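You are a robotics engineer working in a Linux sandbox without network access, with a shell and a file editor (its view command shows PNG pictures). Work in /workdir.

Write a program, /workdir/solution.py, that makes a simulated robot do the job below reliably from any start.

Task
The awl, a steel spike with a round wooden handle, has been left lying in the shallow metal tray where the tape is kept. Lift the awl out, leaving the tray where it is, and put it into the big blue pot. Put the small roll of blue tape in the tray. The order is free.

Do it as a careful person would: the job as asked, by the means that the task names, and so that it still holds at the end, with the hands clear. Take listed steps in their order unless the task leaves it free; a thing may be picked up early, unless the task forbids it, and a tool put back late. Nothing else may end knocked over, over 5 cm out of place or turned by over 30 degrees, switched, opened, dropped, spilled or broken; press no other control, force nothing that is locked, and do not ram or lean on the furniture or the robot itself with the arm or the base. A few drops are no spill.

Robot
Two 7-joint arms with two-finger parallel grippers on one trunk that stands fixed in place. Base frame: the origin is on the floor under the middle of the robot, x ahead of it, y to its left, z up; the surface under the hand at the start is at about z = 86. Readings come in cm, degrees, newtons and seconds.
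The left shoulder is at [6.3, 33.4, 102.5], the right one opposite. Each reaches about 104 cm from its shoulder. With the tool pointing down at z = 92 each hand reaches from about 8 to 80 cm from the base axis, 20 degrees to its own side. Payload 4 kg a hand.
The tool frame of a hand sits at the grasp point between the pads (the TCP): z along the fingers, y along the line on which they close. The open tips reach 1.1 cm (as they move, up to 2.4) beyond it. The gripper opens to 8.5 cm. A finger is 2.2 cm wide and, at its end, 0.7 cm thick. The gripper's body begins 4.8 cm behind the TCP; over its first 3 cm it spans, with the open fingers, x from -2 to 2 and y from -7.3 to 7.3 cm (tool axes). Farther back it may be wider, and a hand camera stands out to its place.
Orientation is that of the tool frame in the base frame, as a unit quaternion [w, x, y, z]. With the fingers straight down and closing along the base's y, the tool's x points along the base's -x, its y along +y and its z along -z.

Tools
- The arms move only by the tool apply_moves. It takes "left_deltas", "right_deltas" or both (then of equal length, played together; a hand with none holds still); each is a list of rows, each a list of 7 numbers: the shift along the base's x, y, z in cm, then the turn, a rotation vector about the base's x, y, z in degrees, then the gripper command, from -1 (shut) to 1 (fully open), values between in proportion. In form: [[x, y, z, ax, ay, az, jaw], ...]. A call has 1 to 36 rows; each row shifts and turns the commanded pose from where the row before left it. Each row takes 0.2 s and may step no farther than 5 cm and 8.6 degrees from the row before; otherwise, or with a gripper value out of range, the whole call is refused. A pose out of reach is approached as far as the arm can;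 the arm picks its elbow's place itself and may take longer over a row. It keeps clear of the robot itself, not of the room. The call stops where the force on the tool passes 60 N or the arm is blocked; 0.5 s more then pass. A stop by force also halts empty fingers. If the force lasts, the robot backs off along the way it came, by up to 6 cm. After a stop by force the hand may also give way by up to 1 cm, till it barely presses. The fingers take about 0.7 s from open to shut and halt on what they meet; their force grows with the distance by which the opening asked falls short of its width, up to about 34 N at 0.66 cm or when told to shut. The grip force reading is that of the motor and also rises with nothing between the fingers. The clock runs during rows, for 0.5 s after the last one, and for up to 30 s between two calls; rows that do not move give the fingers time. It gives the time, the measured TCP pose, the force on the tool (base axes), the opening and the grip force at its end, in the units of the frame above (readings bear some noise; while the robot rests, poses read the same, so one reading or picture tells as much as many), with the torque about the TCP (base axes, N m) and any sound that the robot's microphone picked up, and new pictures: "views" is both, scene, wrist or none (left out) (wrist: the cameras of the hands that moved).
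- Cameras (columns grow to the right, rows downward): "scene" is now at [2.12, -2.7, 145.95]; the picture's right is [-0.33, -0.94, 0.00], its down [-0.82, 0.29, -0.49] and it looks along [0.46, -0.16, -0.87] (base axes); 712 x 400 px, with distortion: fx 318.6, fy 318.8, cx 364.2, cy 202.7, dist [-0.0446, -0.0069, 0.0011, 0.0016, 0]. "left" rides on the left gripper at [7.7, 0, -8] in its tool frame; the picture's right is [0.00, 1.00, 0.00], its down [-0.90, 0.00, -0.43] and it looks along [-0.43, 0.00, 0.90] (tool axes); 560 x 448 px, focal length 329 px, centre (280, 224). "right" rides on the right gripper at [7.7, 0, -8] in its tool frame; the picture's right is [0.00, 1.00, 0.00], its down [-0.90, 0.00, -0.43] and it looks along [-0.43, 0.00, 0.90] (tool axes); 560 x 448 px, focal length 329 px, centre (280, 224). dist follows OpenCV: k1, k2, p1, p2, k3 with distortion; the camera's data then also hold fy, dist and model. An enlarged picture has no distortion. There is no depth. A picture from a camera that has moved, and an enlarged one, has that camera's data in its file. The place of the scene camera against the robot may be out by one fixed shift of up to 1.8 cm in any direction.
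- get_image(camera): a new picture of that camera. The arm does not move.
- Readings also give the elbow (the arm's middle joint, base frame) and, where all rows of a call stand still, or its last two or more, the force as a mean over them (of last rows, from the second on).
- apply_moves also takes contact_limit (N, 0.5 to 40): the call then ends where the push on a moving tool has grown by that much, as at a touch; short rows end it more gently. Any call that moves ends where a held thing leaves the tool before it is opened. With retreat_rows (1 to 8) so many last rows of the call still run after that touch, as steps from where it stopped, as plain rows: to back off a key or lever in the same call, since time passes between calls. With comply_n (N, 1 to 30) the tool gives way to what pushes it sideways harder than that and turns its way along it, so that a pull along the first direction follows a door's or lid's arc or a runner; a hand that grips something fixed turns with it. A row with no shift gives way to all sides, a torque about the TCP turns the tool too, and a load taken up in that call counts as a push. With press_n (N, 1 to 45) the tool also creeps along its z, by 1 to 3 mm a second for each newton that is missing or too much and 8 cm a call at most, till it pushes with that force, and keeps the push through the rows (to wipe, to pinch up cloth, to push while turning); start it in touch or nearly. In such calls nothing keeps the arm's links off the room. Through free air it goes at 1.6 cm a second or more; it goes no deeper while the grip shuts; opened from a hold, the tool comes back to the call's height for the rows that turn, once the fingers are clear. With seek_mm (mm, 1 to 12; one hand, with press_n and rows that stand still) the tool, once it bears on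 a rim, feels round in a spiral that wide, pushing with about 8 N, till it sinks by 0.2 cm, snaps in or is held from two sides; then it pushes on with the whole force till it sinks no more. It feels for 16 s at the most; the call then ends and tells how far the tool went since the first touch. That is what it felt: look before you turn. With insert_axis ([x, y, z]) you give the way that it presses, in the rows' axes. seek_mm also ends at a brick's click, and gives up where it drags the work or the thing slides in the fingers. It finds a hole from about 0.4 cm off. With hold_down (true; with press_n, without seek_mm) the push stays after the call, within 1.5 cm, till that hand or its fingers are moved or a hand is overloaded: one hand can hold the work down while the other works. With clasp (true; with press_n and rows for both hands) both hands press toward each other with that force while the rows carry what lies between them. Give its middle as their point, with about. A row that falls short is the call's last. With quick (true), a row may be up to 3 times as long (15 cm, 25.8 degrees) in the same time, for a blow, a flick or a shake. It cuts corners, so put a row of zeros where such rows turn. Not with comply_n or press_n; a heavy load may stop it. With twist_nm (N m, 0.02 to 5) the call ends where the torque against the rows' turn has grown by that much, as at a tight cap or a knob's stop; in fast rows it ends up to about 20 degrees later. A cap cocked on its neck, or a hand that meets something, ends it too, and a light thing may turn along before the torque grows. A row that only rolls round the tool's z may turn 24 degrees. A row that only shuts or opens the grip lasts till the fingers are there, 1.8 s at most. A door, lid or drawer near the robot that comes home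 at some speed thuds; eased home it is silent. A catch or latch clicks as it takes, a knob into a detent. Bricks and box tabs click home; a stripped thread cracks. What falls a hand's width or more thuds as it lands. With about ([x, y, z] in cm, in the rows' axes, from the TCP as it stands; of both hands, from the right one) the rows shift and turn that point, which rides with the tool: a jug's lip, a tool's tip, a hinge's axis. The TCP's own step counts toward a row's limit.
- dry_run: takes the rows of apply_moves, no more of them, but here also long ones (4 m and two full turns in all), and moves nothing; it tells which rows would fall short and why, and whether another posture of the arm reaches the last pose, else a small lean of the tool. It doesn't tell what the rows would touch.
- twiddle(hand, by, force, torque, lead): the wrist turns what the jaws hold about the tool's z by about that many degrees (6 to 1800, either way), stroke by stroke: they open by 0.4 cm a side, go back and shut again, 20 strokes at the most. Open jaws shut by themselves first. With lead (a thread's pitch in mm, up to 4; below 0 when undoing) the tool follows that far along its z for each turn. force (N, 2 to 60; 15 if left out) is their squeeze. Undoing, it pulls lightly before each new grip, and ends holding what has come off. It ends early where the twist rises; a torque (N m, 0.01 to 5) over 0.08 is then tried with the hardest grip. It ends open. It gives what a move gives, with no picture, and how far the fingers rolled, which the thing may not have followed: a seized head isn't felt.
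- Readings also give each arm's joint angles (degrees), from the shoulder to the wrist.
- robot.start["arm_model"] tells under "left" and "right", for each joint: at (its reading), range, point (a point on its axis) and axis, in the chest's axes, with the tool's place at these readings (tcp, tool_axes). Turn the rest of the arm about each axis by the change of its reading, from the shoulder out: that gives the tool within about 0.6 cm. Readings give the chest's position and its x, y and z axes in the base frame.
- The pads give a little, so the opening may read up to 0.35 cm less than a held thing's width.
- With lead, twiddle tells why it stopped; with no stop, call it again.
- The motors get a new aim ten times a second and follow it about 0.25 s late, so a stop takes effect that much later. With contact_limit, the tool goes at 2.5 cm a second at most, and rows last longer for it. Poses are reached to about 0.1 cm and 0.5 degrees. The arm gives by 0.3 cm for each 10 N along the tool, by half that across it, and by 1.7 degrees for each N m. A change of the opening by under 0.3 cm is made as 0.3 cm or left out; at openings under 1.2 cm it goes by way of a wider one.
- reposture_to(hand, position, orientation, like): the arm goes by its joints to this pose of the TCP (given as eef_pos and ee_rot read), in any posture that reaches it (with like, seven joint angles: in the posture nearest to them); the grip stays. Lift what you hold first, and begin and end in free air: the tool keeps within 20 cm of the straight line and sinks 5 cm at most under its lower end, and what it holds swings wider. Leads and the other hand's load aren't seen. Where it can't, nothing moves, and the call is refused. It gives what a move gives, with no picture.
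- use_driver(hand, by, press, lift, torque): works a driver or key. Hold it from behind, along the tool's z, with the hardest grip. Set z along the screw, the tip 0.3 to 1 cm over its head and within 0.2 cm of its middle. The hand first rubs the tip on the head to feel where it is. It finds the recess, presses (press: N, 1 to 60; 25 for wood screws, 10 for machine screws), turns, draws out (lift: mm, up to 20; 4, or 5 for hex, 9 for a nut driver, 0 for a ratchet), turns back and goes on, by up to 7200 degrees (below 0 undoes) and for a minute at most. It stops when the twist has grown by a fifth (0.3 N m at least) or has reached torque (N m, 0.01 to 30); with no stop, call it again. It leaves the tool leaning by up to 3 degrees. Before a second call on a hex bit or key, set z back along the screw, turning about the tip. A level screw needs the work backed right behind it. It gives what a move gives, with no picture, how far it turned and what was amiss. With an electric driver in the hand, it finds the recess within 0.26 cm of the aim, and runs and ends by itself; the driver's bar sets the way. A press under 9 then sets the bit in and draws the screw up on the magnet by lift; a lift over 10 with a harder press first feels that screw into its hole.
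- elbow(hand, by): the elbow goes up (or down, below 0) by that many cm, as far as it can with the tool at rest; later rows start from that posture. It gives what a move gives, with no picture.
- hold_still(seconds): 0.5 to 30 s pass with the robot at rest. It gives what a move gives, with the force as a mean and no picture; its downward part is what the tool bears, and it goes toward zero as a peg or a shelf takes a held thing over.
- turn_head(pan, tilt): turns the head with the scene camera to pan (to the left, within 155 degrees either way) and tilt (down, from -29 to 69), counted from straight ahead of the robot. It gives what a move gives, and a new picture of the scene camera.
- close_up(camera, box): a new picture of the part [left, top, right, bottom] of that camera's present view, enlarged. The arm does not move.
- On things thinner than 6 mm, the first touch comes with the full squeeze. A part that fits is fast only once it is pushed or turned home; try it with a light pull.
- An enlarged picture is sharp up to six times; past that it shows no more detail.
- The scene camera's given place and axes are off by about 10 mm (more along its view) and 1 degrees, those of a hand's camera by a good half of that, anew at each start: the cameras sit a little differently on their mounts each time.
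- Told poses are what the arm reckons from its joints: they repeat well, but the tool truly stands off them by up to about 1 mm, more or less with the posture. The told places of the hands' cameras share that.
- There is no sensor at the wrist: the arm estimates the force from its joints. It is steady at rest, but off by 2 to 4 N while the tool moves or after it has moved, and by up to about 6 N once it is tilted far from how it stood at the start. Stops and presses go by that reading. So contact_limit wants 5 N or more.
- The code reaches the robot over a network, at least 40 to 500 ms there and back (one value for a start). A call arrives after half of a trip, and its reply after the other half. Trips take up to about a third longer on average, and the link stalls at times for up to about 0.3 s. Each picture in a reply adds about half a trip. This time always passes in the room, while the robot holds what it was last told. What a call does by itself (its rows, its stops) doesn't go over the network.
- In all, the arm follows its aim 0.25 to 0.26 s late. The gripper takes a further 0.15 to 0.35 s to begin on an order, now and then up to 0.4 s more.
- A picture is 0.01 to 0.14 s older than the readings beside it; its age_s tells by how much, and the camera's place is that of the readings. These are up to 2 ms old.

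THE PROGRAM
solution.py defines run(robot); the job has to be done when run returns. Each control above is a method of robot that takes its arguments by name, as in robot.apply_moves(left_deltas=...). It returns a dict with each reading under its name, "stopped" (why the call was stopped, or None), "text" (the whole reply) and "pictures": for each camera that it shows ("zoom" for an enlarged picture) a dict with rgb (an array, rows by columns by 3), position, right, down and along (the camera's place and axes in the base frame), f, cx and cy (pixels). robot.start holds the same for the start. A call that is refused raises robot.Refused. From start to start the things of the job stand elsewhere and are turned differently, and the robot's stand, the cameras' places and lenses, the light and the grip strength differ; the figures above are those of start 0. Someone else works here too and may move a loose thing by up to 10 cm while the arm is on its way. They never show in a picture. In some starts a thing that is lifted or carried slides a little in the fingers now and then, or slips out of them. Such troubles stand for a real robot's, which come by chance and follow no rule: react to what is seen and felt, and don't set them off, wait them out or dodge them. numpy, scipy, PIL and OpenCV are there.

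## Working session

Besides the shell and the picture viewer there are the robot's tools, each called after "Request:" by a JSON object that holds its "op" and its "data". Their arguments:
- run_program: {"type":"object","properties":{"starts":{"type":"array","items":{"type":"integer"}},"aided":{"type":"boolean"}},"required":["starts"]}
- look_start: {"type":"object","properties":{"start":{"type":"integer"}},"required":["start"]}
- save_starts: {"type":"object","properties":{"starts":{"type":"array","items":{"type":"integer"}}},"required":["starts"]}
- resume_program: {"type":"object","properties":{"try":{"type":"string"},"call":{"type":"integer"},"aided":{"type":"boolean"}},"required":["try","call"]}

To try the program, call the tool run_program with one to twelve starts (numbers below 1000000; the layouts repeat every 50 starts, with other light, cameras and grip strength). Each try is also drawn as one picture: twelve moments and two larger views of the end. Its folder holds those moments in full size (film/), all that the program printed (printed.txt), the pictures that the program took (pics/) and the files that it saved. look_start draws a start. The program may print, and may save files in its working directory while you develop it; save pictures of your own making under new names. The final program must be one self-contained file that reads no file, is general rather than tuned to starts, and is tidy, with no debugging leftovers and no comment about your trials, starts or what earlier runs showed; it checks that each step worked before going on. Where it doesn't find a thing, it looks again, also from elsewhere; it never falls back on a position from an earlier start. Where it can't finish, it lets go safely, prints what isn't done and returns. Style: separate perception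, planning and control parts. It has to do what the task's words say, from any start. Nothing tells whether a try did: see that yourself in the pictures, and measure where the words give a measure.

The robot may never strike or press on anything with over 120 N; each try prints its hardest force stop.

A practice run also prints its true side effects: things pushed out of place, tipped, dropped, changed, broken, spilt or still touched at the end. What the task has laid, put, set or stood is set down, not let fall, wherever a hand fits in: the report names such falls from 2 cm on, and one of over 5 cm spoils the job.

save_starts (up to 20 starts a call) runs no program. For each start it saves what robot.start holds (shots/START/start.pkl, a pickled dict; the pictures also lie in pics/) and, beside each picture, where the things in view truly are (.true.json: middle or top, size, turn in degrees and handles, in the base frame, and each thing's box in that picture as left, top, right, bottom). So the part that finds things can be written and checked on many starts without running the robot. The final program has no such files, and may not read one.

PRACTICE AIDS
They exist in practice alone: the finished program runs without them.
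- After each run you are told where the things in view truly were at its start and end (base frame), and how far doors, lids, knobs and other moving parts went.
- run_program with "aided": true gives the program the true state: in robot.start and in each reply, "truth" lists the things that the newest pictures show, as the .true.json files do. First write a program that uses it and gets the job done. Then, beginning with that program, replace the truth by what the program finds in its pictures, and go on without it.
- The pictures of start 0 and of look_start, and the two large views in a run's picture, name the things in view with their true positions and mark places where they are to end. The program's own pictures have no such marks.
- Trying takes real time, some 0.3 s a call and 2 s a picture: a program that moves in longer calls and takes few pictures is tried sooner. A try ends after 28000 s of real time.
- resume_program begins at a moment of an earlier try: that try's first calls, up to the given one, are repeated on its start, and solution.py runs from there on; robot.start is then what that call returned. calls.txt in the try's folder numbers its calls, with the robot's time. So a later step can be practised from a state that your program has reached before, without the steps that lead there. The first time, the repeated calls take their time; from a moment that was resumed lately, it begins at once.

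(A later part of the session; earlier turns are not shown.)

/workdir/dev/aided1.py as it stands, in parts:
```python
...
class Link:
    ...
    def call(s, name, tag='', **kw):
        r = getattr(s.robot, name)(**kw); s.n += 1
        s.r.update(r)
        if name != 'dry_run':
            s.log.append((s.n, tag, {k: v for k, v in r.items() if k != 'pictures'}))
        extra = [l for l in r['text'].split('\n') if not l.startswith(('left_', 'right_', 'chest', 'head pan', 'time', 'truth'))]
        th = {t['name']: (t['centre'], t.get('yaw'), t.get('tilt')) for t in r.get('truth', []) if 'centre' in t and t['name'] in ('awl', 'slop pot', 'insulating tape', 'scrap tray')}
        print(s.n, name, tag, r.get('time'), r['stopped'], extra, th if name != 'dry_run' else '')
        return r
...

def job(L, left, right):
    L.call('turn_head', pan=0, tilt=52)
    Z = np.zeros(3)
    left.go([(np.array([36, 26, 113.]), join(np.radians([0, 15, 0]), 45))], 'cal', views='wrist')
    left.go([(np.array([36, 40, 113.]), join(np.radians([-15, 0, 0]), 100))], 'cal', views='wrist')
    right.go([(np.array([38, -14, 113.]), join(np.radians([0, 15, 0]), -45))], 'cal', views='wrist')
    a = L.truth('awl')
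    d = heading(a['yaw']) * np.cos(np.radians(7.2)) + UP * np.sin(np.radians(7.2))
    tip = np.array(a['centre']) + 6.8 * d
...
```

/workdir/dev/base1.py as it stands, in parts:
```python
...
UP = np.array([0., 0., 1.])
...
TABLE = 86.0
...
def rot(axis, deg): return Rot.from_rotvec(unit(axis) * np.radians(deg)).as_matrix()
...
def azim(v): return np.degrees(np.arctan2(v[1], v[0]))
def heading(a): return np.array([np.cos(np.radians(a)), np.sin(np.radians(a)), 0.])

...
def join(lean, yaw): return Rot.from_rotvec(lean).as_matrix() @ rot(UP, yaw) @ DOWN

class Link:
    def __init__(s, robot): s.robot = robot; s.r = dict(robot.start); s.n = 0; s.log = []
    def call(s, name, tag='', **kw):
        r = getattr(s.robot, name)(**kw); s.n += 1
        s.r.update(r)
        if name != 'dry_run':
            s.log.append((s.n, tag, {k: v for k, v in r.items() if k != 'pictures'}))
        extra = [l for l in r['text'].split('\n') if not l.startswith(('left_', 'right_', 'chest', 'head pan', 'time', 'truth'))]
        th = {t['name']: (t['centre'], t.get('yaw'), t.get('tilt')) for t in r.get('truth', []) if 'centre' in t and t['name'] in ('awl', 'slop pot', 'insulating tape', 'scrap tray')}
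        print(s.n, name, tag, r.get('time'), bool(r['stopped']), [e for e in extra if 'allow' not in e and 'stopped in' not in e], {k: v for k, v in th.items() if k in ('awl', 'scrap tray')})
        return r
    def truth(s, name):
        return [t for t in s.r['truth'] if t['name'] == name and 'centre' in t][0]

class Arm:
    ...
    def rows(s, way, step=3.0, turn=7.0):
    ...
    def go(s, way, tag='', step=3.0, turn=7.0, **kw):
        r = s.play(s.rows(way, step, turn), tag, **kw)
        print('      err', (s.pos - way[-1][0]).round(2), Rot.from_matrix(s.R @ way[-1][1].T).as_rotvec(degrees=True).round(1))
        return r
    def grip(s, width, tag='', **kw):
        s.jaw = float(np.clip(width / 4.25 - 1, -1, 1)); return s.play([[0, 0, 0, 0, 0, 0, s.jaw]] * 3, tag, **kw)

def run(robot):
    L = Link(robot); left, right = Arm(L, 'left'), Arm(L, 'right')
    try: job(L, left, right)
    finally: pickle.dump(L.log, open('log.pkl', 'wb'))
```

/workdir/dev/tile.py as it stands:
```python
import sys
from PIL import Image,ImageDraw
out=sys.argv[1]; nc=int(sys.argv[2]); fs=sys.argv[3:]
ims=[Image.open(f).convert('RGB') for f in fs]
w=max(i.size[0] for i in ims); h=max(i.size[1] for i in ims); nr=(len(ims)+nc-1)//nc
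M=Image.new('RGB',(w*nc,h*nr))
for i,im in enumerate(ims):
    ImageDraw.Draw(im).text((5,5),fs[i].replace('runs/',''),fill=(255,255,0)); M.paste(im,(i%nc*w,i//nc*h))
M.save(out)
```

Request:
{"op": "run_program", "data": {"starts": [1], "aided": true}}

```text
start 1: the program ran to its end; ended at 111 s after 48 calls; force stops 0; side effects: none; picture: runs/005_start1/film.png
truly, at the start (base frame, cm): awl middle [39.6, 2.0, 88.1], turned -91.0 degrees; slop pot middle [38.8, -35.2, 91.0], turned 116.0 degrees; insulating tape middle [35.1, 19.2, 86.9], turned -106.0 degrees; scrap tray top [39.0, 5.0, 86.4], turned -90.0 degrees; scrap tray middle [39.0, 5.0, 87.1], turned -90.0 degrees; wire brush middle [54.6, -2.0, 87.8], turned -87.0 degrees; mixing cup middle [62.0, -36.0, 89.0], turned -90.0 degrees; middle bench drawer middle [45.1, -1.0, 73.9], slid to 0.0 (shut 0.0, open 33.0); stirring stick middle [59.0, -46.0, 86.1], turned -15.0 degrees; sponge middle [70.0, 19.0, 87.6]
truly, at the end (base frame, cm): awl middle [39.6, 2.0, 88.1], turned -91.0 degrees; slop pot middle [38.8, -35.2, 91.0], turned 116.0 degrees; insulating tape middle [35.1, 19.2, 86.9], turned -106.0 degrees; scrap tray top [39.1, 5.0, 86.4], turned -90.0 degrees; wire brush middle [54.6, -2.0, 87.8], turned -87.0 degrees; scrap tray middle [39.1, 5.0, 87.1], turned -90.0 degrees; sponge middle [70.0, 19.0, 87.6]; blue mop brush middle [71.4, 1.0, 86.8], turned -86.0 degrees; mixing cup middle [62.0, -36.0, 89.0], turned -90.0 degrees; middle bench drawer middle [45.1, -1.0, 73.9], slid to 0.0 (shut 0.0, open 33.0); sand pot middle [66.5, 42.5, 89.0], turned -90.0 degrees; rinse tin middle [82.2, -16.5, 90.1], turned -90.0 degrees
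truly, parts that move: middle bench drawer slides from 0 (shut) to 330 (open) mm: 0 at the start, 0 to 0 on the way, 0 at the end; left bench drawer slides from 0 (shut) to 330 (open) mm: 0 at the start, 0 to 0 on the way, 0 at the end; right bench drawer slides from 0 (shut) to 330 (open) mm: 0 at the start, 0 to 0 on the way, 0 at the end
5.2, -41.9, 113.3, 21.9, 49.5, 32.9] elbow [23.5, -32.6, 140.7]
      err [-0.04  0.    0.08] [0.  0.  0.2]
39 apply_moves table 2.6 89.2 True [] {'awl': ([39.6, 2.0, 88.1], -91.0, 8), 'scrap tray': ([39.1, 5.0, 87.1], -90.0, 0)}
      right [35.93, -12.02, 88.31] w 2.56 F [-1.7, 0.3, 2.0] 0.0 q [4.6, 26.4, -40.8, 114.4, 23.2, 47.5, 31.6] elbow [24.3, -32.2, 140.31]
      err [-0.07 -0.02  1.81] [0.1 0.1 0.2]
40 apply_moves hover 90.4 False [] {'awl': ([39.6, 2.0, 88.1], -91.0, 8), 'scrap tray': ([39.1, 5.0, 87.1], -90.0, 0)}
      right [35.99, -11.92, 89.55] w 2.56 F [-1.5, 1.5, 0.6] 0.1 q [3.9, 25.2, -41.6, 113.2, 21.8, 49.5, 32.4] elbow [23.5, -32.49, 140.7]
      err [-0.01  0.08  0.05] [ 0.   0.  -0.3]
41 apply_moves show 93.3 False [] {'awl': ([39.6, 2.0, 88.1], -91.0, 8), 'scrap tray': ([39.1, 5.0, 87.1], -90.0, 0)}
      right [45.07, -10.1, 111.97] w 2.56 F [0.4, -0.8, -0.8] 0.2 q [4.2, 24.2, -43.3, 68.7, 16.3, 92.8, 46.1] elbow [22.79, -32.51, 141.01]
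      err [ 0.07 -0.1  -0.03] [ 0.2 -0.2  0.2]
42 apply_moves show 100.2 False [] {'awl': ([39.6, 2.0, 88.1], -91.0, 8), 'scrap tray': ([39.1, 5.0, 87.1], -90.0, 0)}
      left [45.06, 17.93, 111.93] w 8.51 F [2.2, -0.2, -2.4] 0.0 q [7.1, 22.3, 35.1, 103.1, -65.3, 102.3, -47.1] elbow [22.28, 31.61, 141.3]
      err [ 0.06 -0.07 -0.07] [0.1 0.  0.1]
43 apply_moves  102.4 False [] {'awl': ([39.6, 2.0, 88.1], -91.0, 8), 'scrap tray': ([39.1, 5.0, 87.1], -90.0, 0)}
      right [45.06, -10.07, 111.89] w 3.6 F [-1.4, -0.6, 1.2] 0.1 q [4.3, 24.2, -43.3, 68.8, 16.4, 92.7, 46.1] elbow [22.89, -32.5, 141.0]
44 get_image  None False ['taken'] {'awl': ([39.6, 2.0, 88.1], -91.0, 8), 'scrap tray': ([39.1, 5.0, 87.1], -90.0, 0)}
45 apply_moves show 107.2 False [] {'awl': ([39.6, 2.0, 88.1], -91.0, 8), 'scrap tray': ([39.1, 5.0, 87.1], -90.0, 0)}
      right [45.05, -10.03, 112.07] w 3.55 F [-0.5, 0.9, 0.2] 0.0 q [14.5, 21.3, -24.9, 68.4, 8.5, 92.2, -37.7] elbow [20.7, -29.8, 141.81]
      err [ 0.05 -0.03  0.07] [ 0.1  0.2 -0.1]
46 get_image  None False ['taken'] {'awl': ([39.6, 2.0, 88.1], -91.0, 8), 'scrap tray': ([39.1, 5.0, 87.1], -90.0, 0)}
47 apply_moves  110.1 False [] {'awl': ([39.6, 2.0, 88.1], -91.0, 8), 'scrap tray': ([39.1, 5.0, 87.1], -90.0, 0)}
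      right [45.07, -10.04, 112.07] w 7.28 F [-0.5, 1.0, 0.1] 0.1 q [14.5, 21.3, -24.9, 68.4, 8.5, 92.2, -37.6] elbow [20.7, -29.8, 141.81]
48 get_image  None False ['taken'] {'awl': ([39.6, 2.0, 88.1], -91.0, 8), 'scrap tray': ([39.1, 5.0, 87.1], -90.0, 0)}
```

```bash
cd /workdir; grep -A1 -E "down|table" runs/005_start1/printed.txt | cut -c1-140 | grep -v '^--'; p=runs/005_start1/pics; ls $p/*_left.png; python3 dev/tile.py dev/t.png 2 $(ls $p/*_left.png | tail -4)
```

```text
6 apply_moves down 3.2 18.9 True [] {'awl': ([39.6, 2.0, 88.1], -91.0, 10), 'scrap tray': ([39.0, 5.0, 87.1], -90.0, 0)}
      right [39.72, 6.53, 88.9] w 3.17 F [-1.5, 1.6, 0.1] 0.0 q [40.5, 53.4, -35.0, 63.6, 34.4, 90.4, 14.8] elbow [31.9, -11.7, 127.91]
10 apply_moves down 3.5 27.7 True [] {'awl': ([39.6, 2.0, 88.1], -91.0, 10), 'scrap tray': ([39.0, 5.0, 87.1], -90.0, 0)}
      right [39.66, 6.52, 88.89] w 3.55 F [-1.7, 3.8, 4.1] 0.0 q [41.1, 53.5, -34.2, 63.2, 34.1, 90.7, 15.0] elbow [31.7, -11.4, 127.8]
14 apply_moves down 3.8 36.6 True [] {'awl': ([39.6, 2.0, 88.1], -91.0, 10), 'scrap tray': ([39.0, 5.0, 87.1], -90.0, 0)}
      right [39.69, 6.56, 88.86] w 3.87 F [-1.3, 0.9, 0.6] 0.0 q [41.0, 53.2, -33.7, 63.4, 33.4, 90.1, 15.0] elbow [31.72, -11.51, 128.0]
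18 apply_moves down 4.1 45.6 True [] {'awl': ([39.6, 2.0, 88.1], -91.0, 8), 'scrap tray': ([39.1, 5.0, 87.1], -90.0, 0)}
      right [39.7, 6.56, 88.82] w 4.16 F [-2.1, 1.4, 1.9] 0.0 q [41.3, 53.1, -33.2, 63.5, 33.2, 89.9, 15.5] elbow [31.5, -11.41, 128.02]
23 apply_moves table 8.5 57.6 True [] {'awl': ([39.6, 2.0, 88.1], -91.0, 8), 'scrap tray': ([39.1, 5.0, 87.1], -90.0, 0)}
      right [35.99, -11.95, 87.04] w 8.48 F [-0.8, 2.0, 2.4] 0.1 q [5.4, 28.0, -40.2, 115.2, 25.1, 45.7, 29.8] elbow [25.4, -31.92, 139.8]
27 apply_moves table 7.3 65.8 True [] {'awl': ([39.6, 2.0, 88.1], -91.0, 8), 'scrap tray': ([39.1, 5.0, 87.1], -90.0, 0)}
      right [36.02, -11.96, 87.44] w 7.39 F [-1.7, 1.0, 1.6] 0.1 q [5.2, 27.5, -40.4, 115.0, 24.6, 46.2, 30.3] elbow [24.98, -32.01, 139.99]
31 apply_moves table 6.2 73.8 True [] {'awl': ([39.6, 2.0, 88.1], -91.0, 8), 'scrap tray': ([39.1, 5.0, 87.1], -90.0, 0)}
      right [36.04, -11.94, 87.78] w 6.21 F [-0.2, -1.1, 1.2] 0.6 q [5.0, 27.0, -40.5, 114.7, 24.0, 46.6, 30.6] elbow [24.81, -32.09, 140.1]
35 apply_moves table 3.6 81.5 True [] {'awl': ([39.6, 2.0, 88.1], -91.0, 8), 'scrap tray': ([39.1, 5.0, 87.1], -90.0, 0)}
      right [35.95, -11.99, 88.24] w 3.55 F [-1.8, -1.1, 1.7] 0.2 q [4.7, 26.5, -40.7, 114.4, 23.3, 47.4, 31.1] elbow [24.4, -32.2, 140.3]
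39 apply_moves table 2.6 89.2 True [] {'awl': ([39.6, 2.0, 88.1], -91.0, 8), 'scrap tray': ([39.1, 5.0, 87.1], -90.0, 0)}
      right [35.93, -12.02, 88.31] w 2.56 F [-1.7, 0.3, 2.0] 0.0 q [4.6, 26.4, -40.8, 114.4, 23.2, 47.5, 31.6] elbow [24.3, -32.2, 140.31]
runs/005_start1/pics/000_left.png
runs/005_start1/pics/053_left.png
runs/005_start1/pics/056_left.png
runs/005_start1/pics/059_left.png
runs/005_start1/pics/061_left.png
```

View /workdir/dev/t.png

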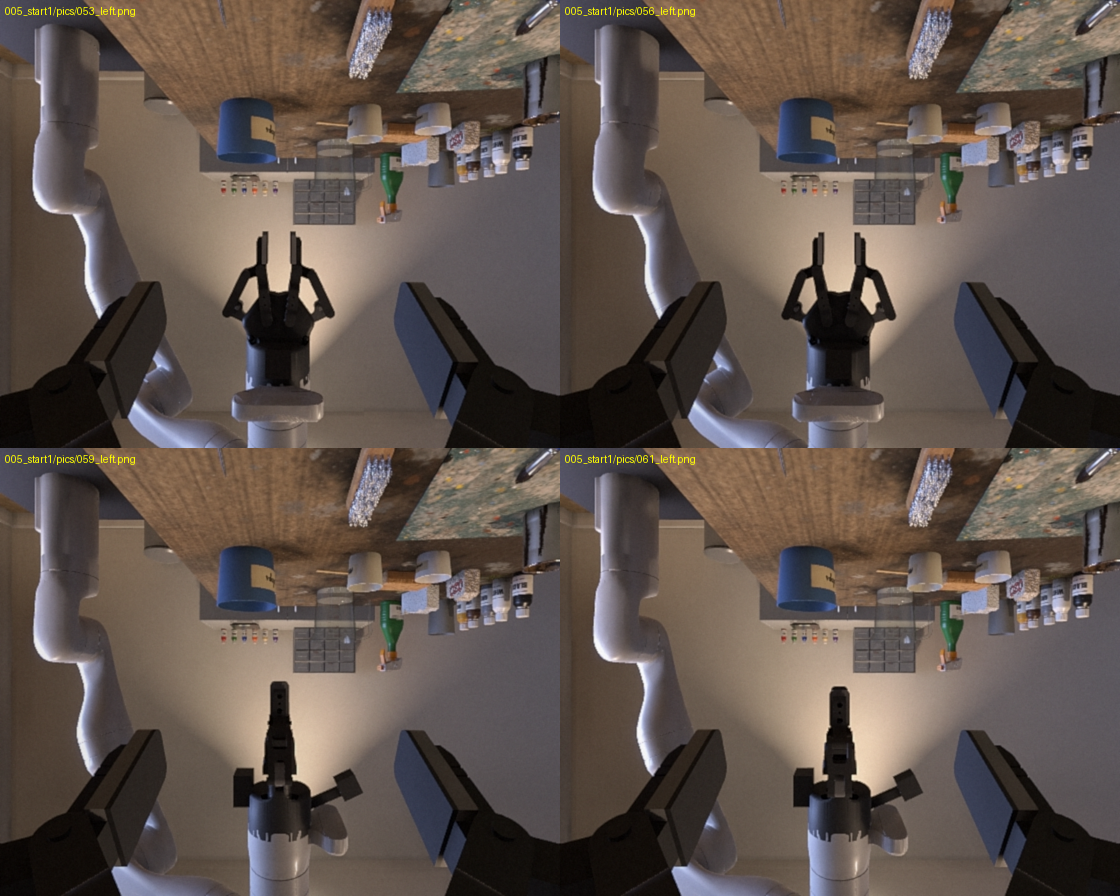

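```bash
cd /workdir; cat > dev/meas2.py <<'E'
import json,numpy as np,cv2
def load(f):
    d=json.load(open(f+'.json')); d['rgb']=cv2.imread(f+'.png'); return d
outs=[]
for n in ('056','059'):
    d=load('runs/005_start1/pics/%s_left'%n)
    a=np.arange(-12,12,1/30); b=np.arange(-22,4,1/30)
    A,B=np.meshgrid(a,b)
    P=np.stack([45.05+A,-10.05+0*A,112-B],-1)-d['position']
    u=P@d['right']/(P@d['along'])*d['f']+d['cx']-.5; v=P@d['down']/(P@d['along'])*d['f']+d['cy']-.5
    im=cv2.remap(d['rgb'],u.astype('f4'),v.astype('f4'),cv2.INTER_CUBIC)
    im=(255*(im/255.)**0.6).astype('u1')
    for k in range(-12,12,2):
        cv2.line(im,((k+12)*30,0),((k+12)*30,900),(0,255,0),1); cv2.putText(im,str(k),((k+12)*30,12),0,.4,(0,255,255))
    for k in range(-22,4,2):
        cv2.line(im,(0,(k+22)*30),(900,(k+22)*30),(0,255,0),1); cv2.putText(im,str(k),(0,(k+22)*30),0,.4,(0,255,255))
    outs.append(im)
cv2.imwrite('dev/t.png',np.hstack(outs))
E
python3 dev/meas2.py
```

```text
(no output)
```

View /workdir/dev/t.png

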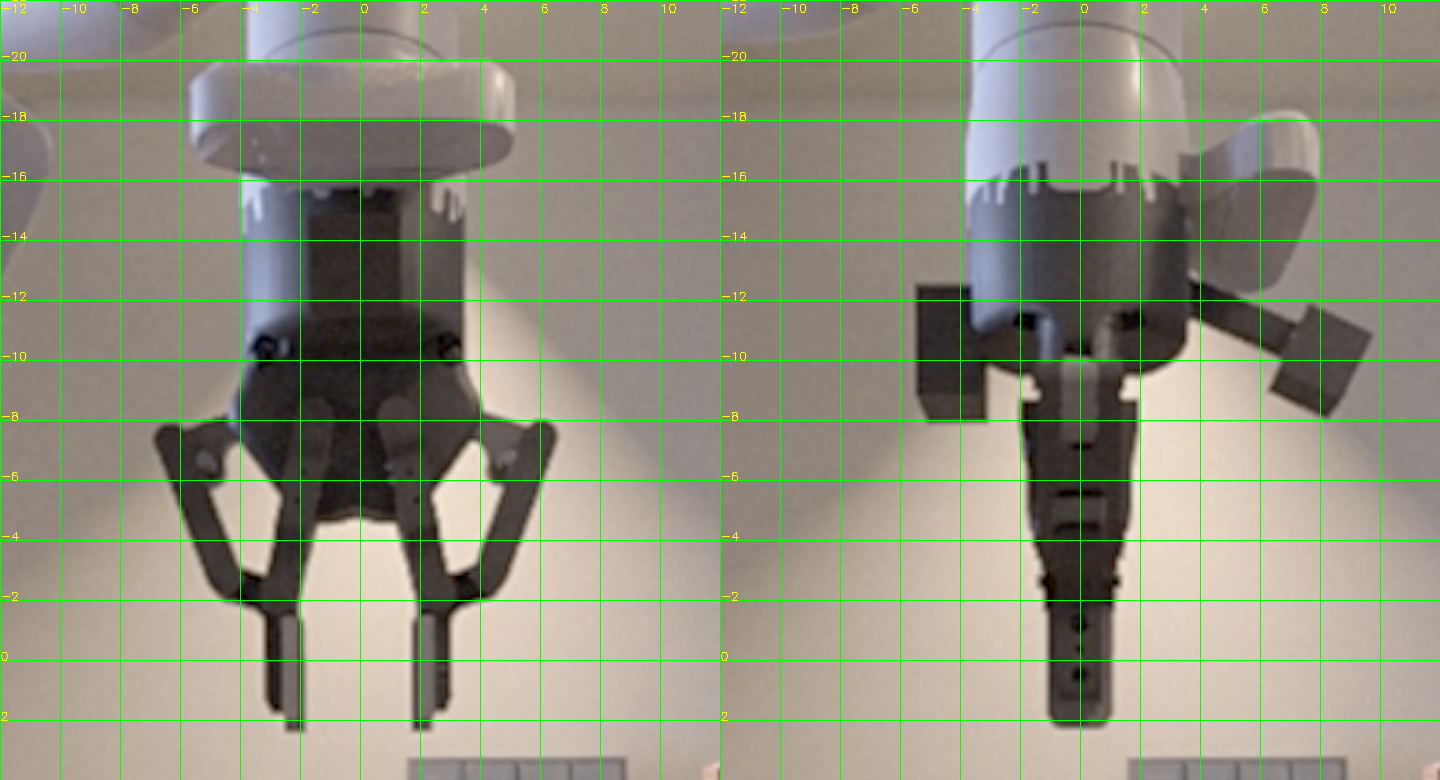

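```bash
cd /workdir; python3 - <<'E'
s=open('dev/aided1.py').read()
s=s[:s.index('def job(')]
s=s.replace("s.log.append((s.n, tag, {k: v for k, v in r.items() if k != 'pictures'}))","s.log.append((s.n, tag, dict(r)))").replace("s.log = []","s.log = [(0, 'start', dict(robot.start))]")
s=s.replace("extra, th if name != 'dry_run' else '')","[e for e in extra if 'allow' not in e and 'stopped in' not in e], list(th.values()))")
s=s.replace("finally: pickle.dump(L.log, open('log.pkl', 'wb'))","finally:\n        pickle.dump(L.log, open('log.pkl', 'wb'))\n        print('\\n' * 1500)")
open('dev/base1.py','w').write(s)
open('solution.py','w').write(s+'''
def leaned(yaw, deg):
    return rot(np.cross(-UP, -heading(yaw)), deg) @ join(np.zeros(3), yaw)
def both(L, left, right, lw, rw, tag):
    a, b = left.rows(lw), right.rows(rw); n = max(len(a), len(b))
    a += [[0] * 6 + [1]] * (n - len(a)); b += [[0] * 6 + [1]] * (n - len(b))
    L.call('apply_moves', tag, left_deltas=a, right_deltas=b, views='wrist')
def job(L, left, right):
    L.call('turn_head', 'head', pan=0, tilt=52)
    Z = np.zeros(3)
    both(L, left, right, [(np.array([38, 24, 112.]), leaned(50, 20))], [(np.array([38, -24, 112.]), leaned(-50, 20))], 'cal')
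    both(L, left, right, [(np.array([38, 30, 110.]), leaned(140, -12))], [(np.array([38, -26, 110.]), leaned(-140, -12))], 'cal')
    left.go([(np.array([33, 44, 113.]), join(Z, 110))], 'park', views='scene')
    def awl():
        a = L.truth('awl')
        d = heading(a['yaw']) * np.cos(np.radians(7.2)) + UP * np.sin(np.radians(7.2))
        return np.array(a['centre']) + 6.8 * d, d, a['yaw']
    tip, d, yaw = awl()
    right.go([(tip - 10.7 * d + 13 * UP, join(Z, yaw))], 'look awl', views='wrist')
    right.jaw = 3.7 / 4.25 - 1
    for k in range(4):
        tip, d, yaw = awl()
        R = leaned(yaw, -20)
        g = tip - 10.8 * d - 1.5 * R[:, 2]
        right.go([(g + 3.5 * UP, R)], 'hover awl', views='wrist')
        if np.linalg.norm(awl()[0] - tip) < 0.25: break
    right.go([(g, R)], 'down awl', step=0.7, contact_limit=8, views='wrist')
    right.grip(0, 'shut awl', views='wrist')
    tip_t, d_t = right.R.T @ (tip - right.pos), right.R.T @ d
    right.go([(g + 4 * UP, R)], 'lift awl', step=1.5, views='wrist')
    def hold(tip, az, phi):
        dd = -UP * np.cos(np.radians(phi)) + heading(az) * np.sin(np.radians(phi))
        Rr = rot(UP, az - yaw) @ R
        dn = Rr @ d_t
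        Rr = rot(np.cross(dn, dd), np.degrees(np.arccos(dn @ dd))) @ Rr
        return tip - Rr @ tip_t, Rr
    pot = lambda: np.array([*L.truth('slop pot')['centre'][:2], TABLE])
    c = pot(); az = -120
    right.go([(g + 14 * UP, join(Z, yaw))], 'rise awl', step=2)
    right.go([hold(pot() + 14 * UP + 12 * heading(az), az, 50)], 'carry awl', step=2, views='both')
    if right.width > 2:
        for k in range(4):
            c = pot()
            right.go([hold(c + 12 * UP + 3 * heading(az), az, 40)], 'over pot', step=2, views='both')
            if np.linalg.norm(pot() - c) < 0.25: break
        right.go([hold(c + 1.0 * UP + 4.0 * heading(az), az, 40)], 'in pot', step=1, views='both', contact_limit=8)
    right.grip(3.6, 'open awl')
    right.go([(right.pos - 3 * right.R[:, 2], right.R), (right.pos - 3 * right.R[:, 2] + 6 * UP, right.R)], 'out', step=1.5)
    right.jaw = 1.0
    right.go([(c + 22 * UP, leaned(az, 12))], 'check awl', views='wrist')
    right.go([(np.array([32, -38, 115.]), join(Z, -110))], 'park', views='scene')
    tape = lambda: np.array(L.truth('insulating tape')['centre'])
    t = tape()
    yaw = azim(t - left.shoulder) + 70
    left.go([(t + 13 * UP, join(Z, yaw))], 'look tape', views='wrist')
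    for k in range(4):
        t = tape()
        g = np.array([t[0], t[1], TABLE + 2.0])
        left.go([(g + 3 * UP, join(Z, yaw))], 'hover tape', views='wrist')
        if np.linalg.norm(tape() - t) < 0.25: break
    left.go([(g, join(Z, yaw))], 'down tape', step=1, contact_limit=8, views='wrist')
    left.grip(0, 'shut tape', views='wrist')
    left.go([(g + 4 * UP, join(Z, yaw))], 'lift tape', step=1.5, views='wrist')
    tray = lambda: np.array([*L.truth('scrap tray')['centre'][:2], g[2] + 0.5])
    left.go([(tray() + 4.5 * UP + [7, 0, 0], join(Z, 0))], 'carry tape', step=2, views='both')
    if left.width > 5:
        for k in range(4):
            p = tray()
            left.go([(p + 3 * UP, join(Z, 0))], 'over tray', views='wrist')
            if np.linalg.norm(tray() - p) < 0.25: break
        left.go([(p, join(Z, 0))], 'set tape', step=1, contact_limit=8, views='wrist')
        left.grip(7.2, 'open tape')
        left.go([(p + 13 * UP, join(Z, 0))], 'check tape', views='both')
''')
E
```

```text
(no output)
```

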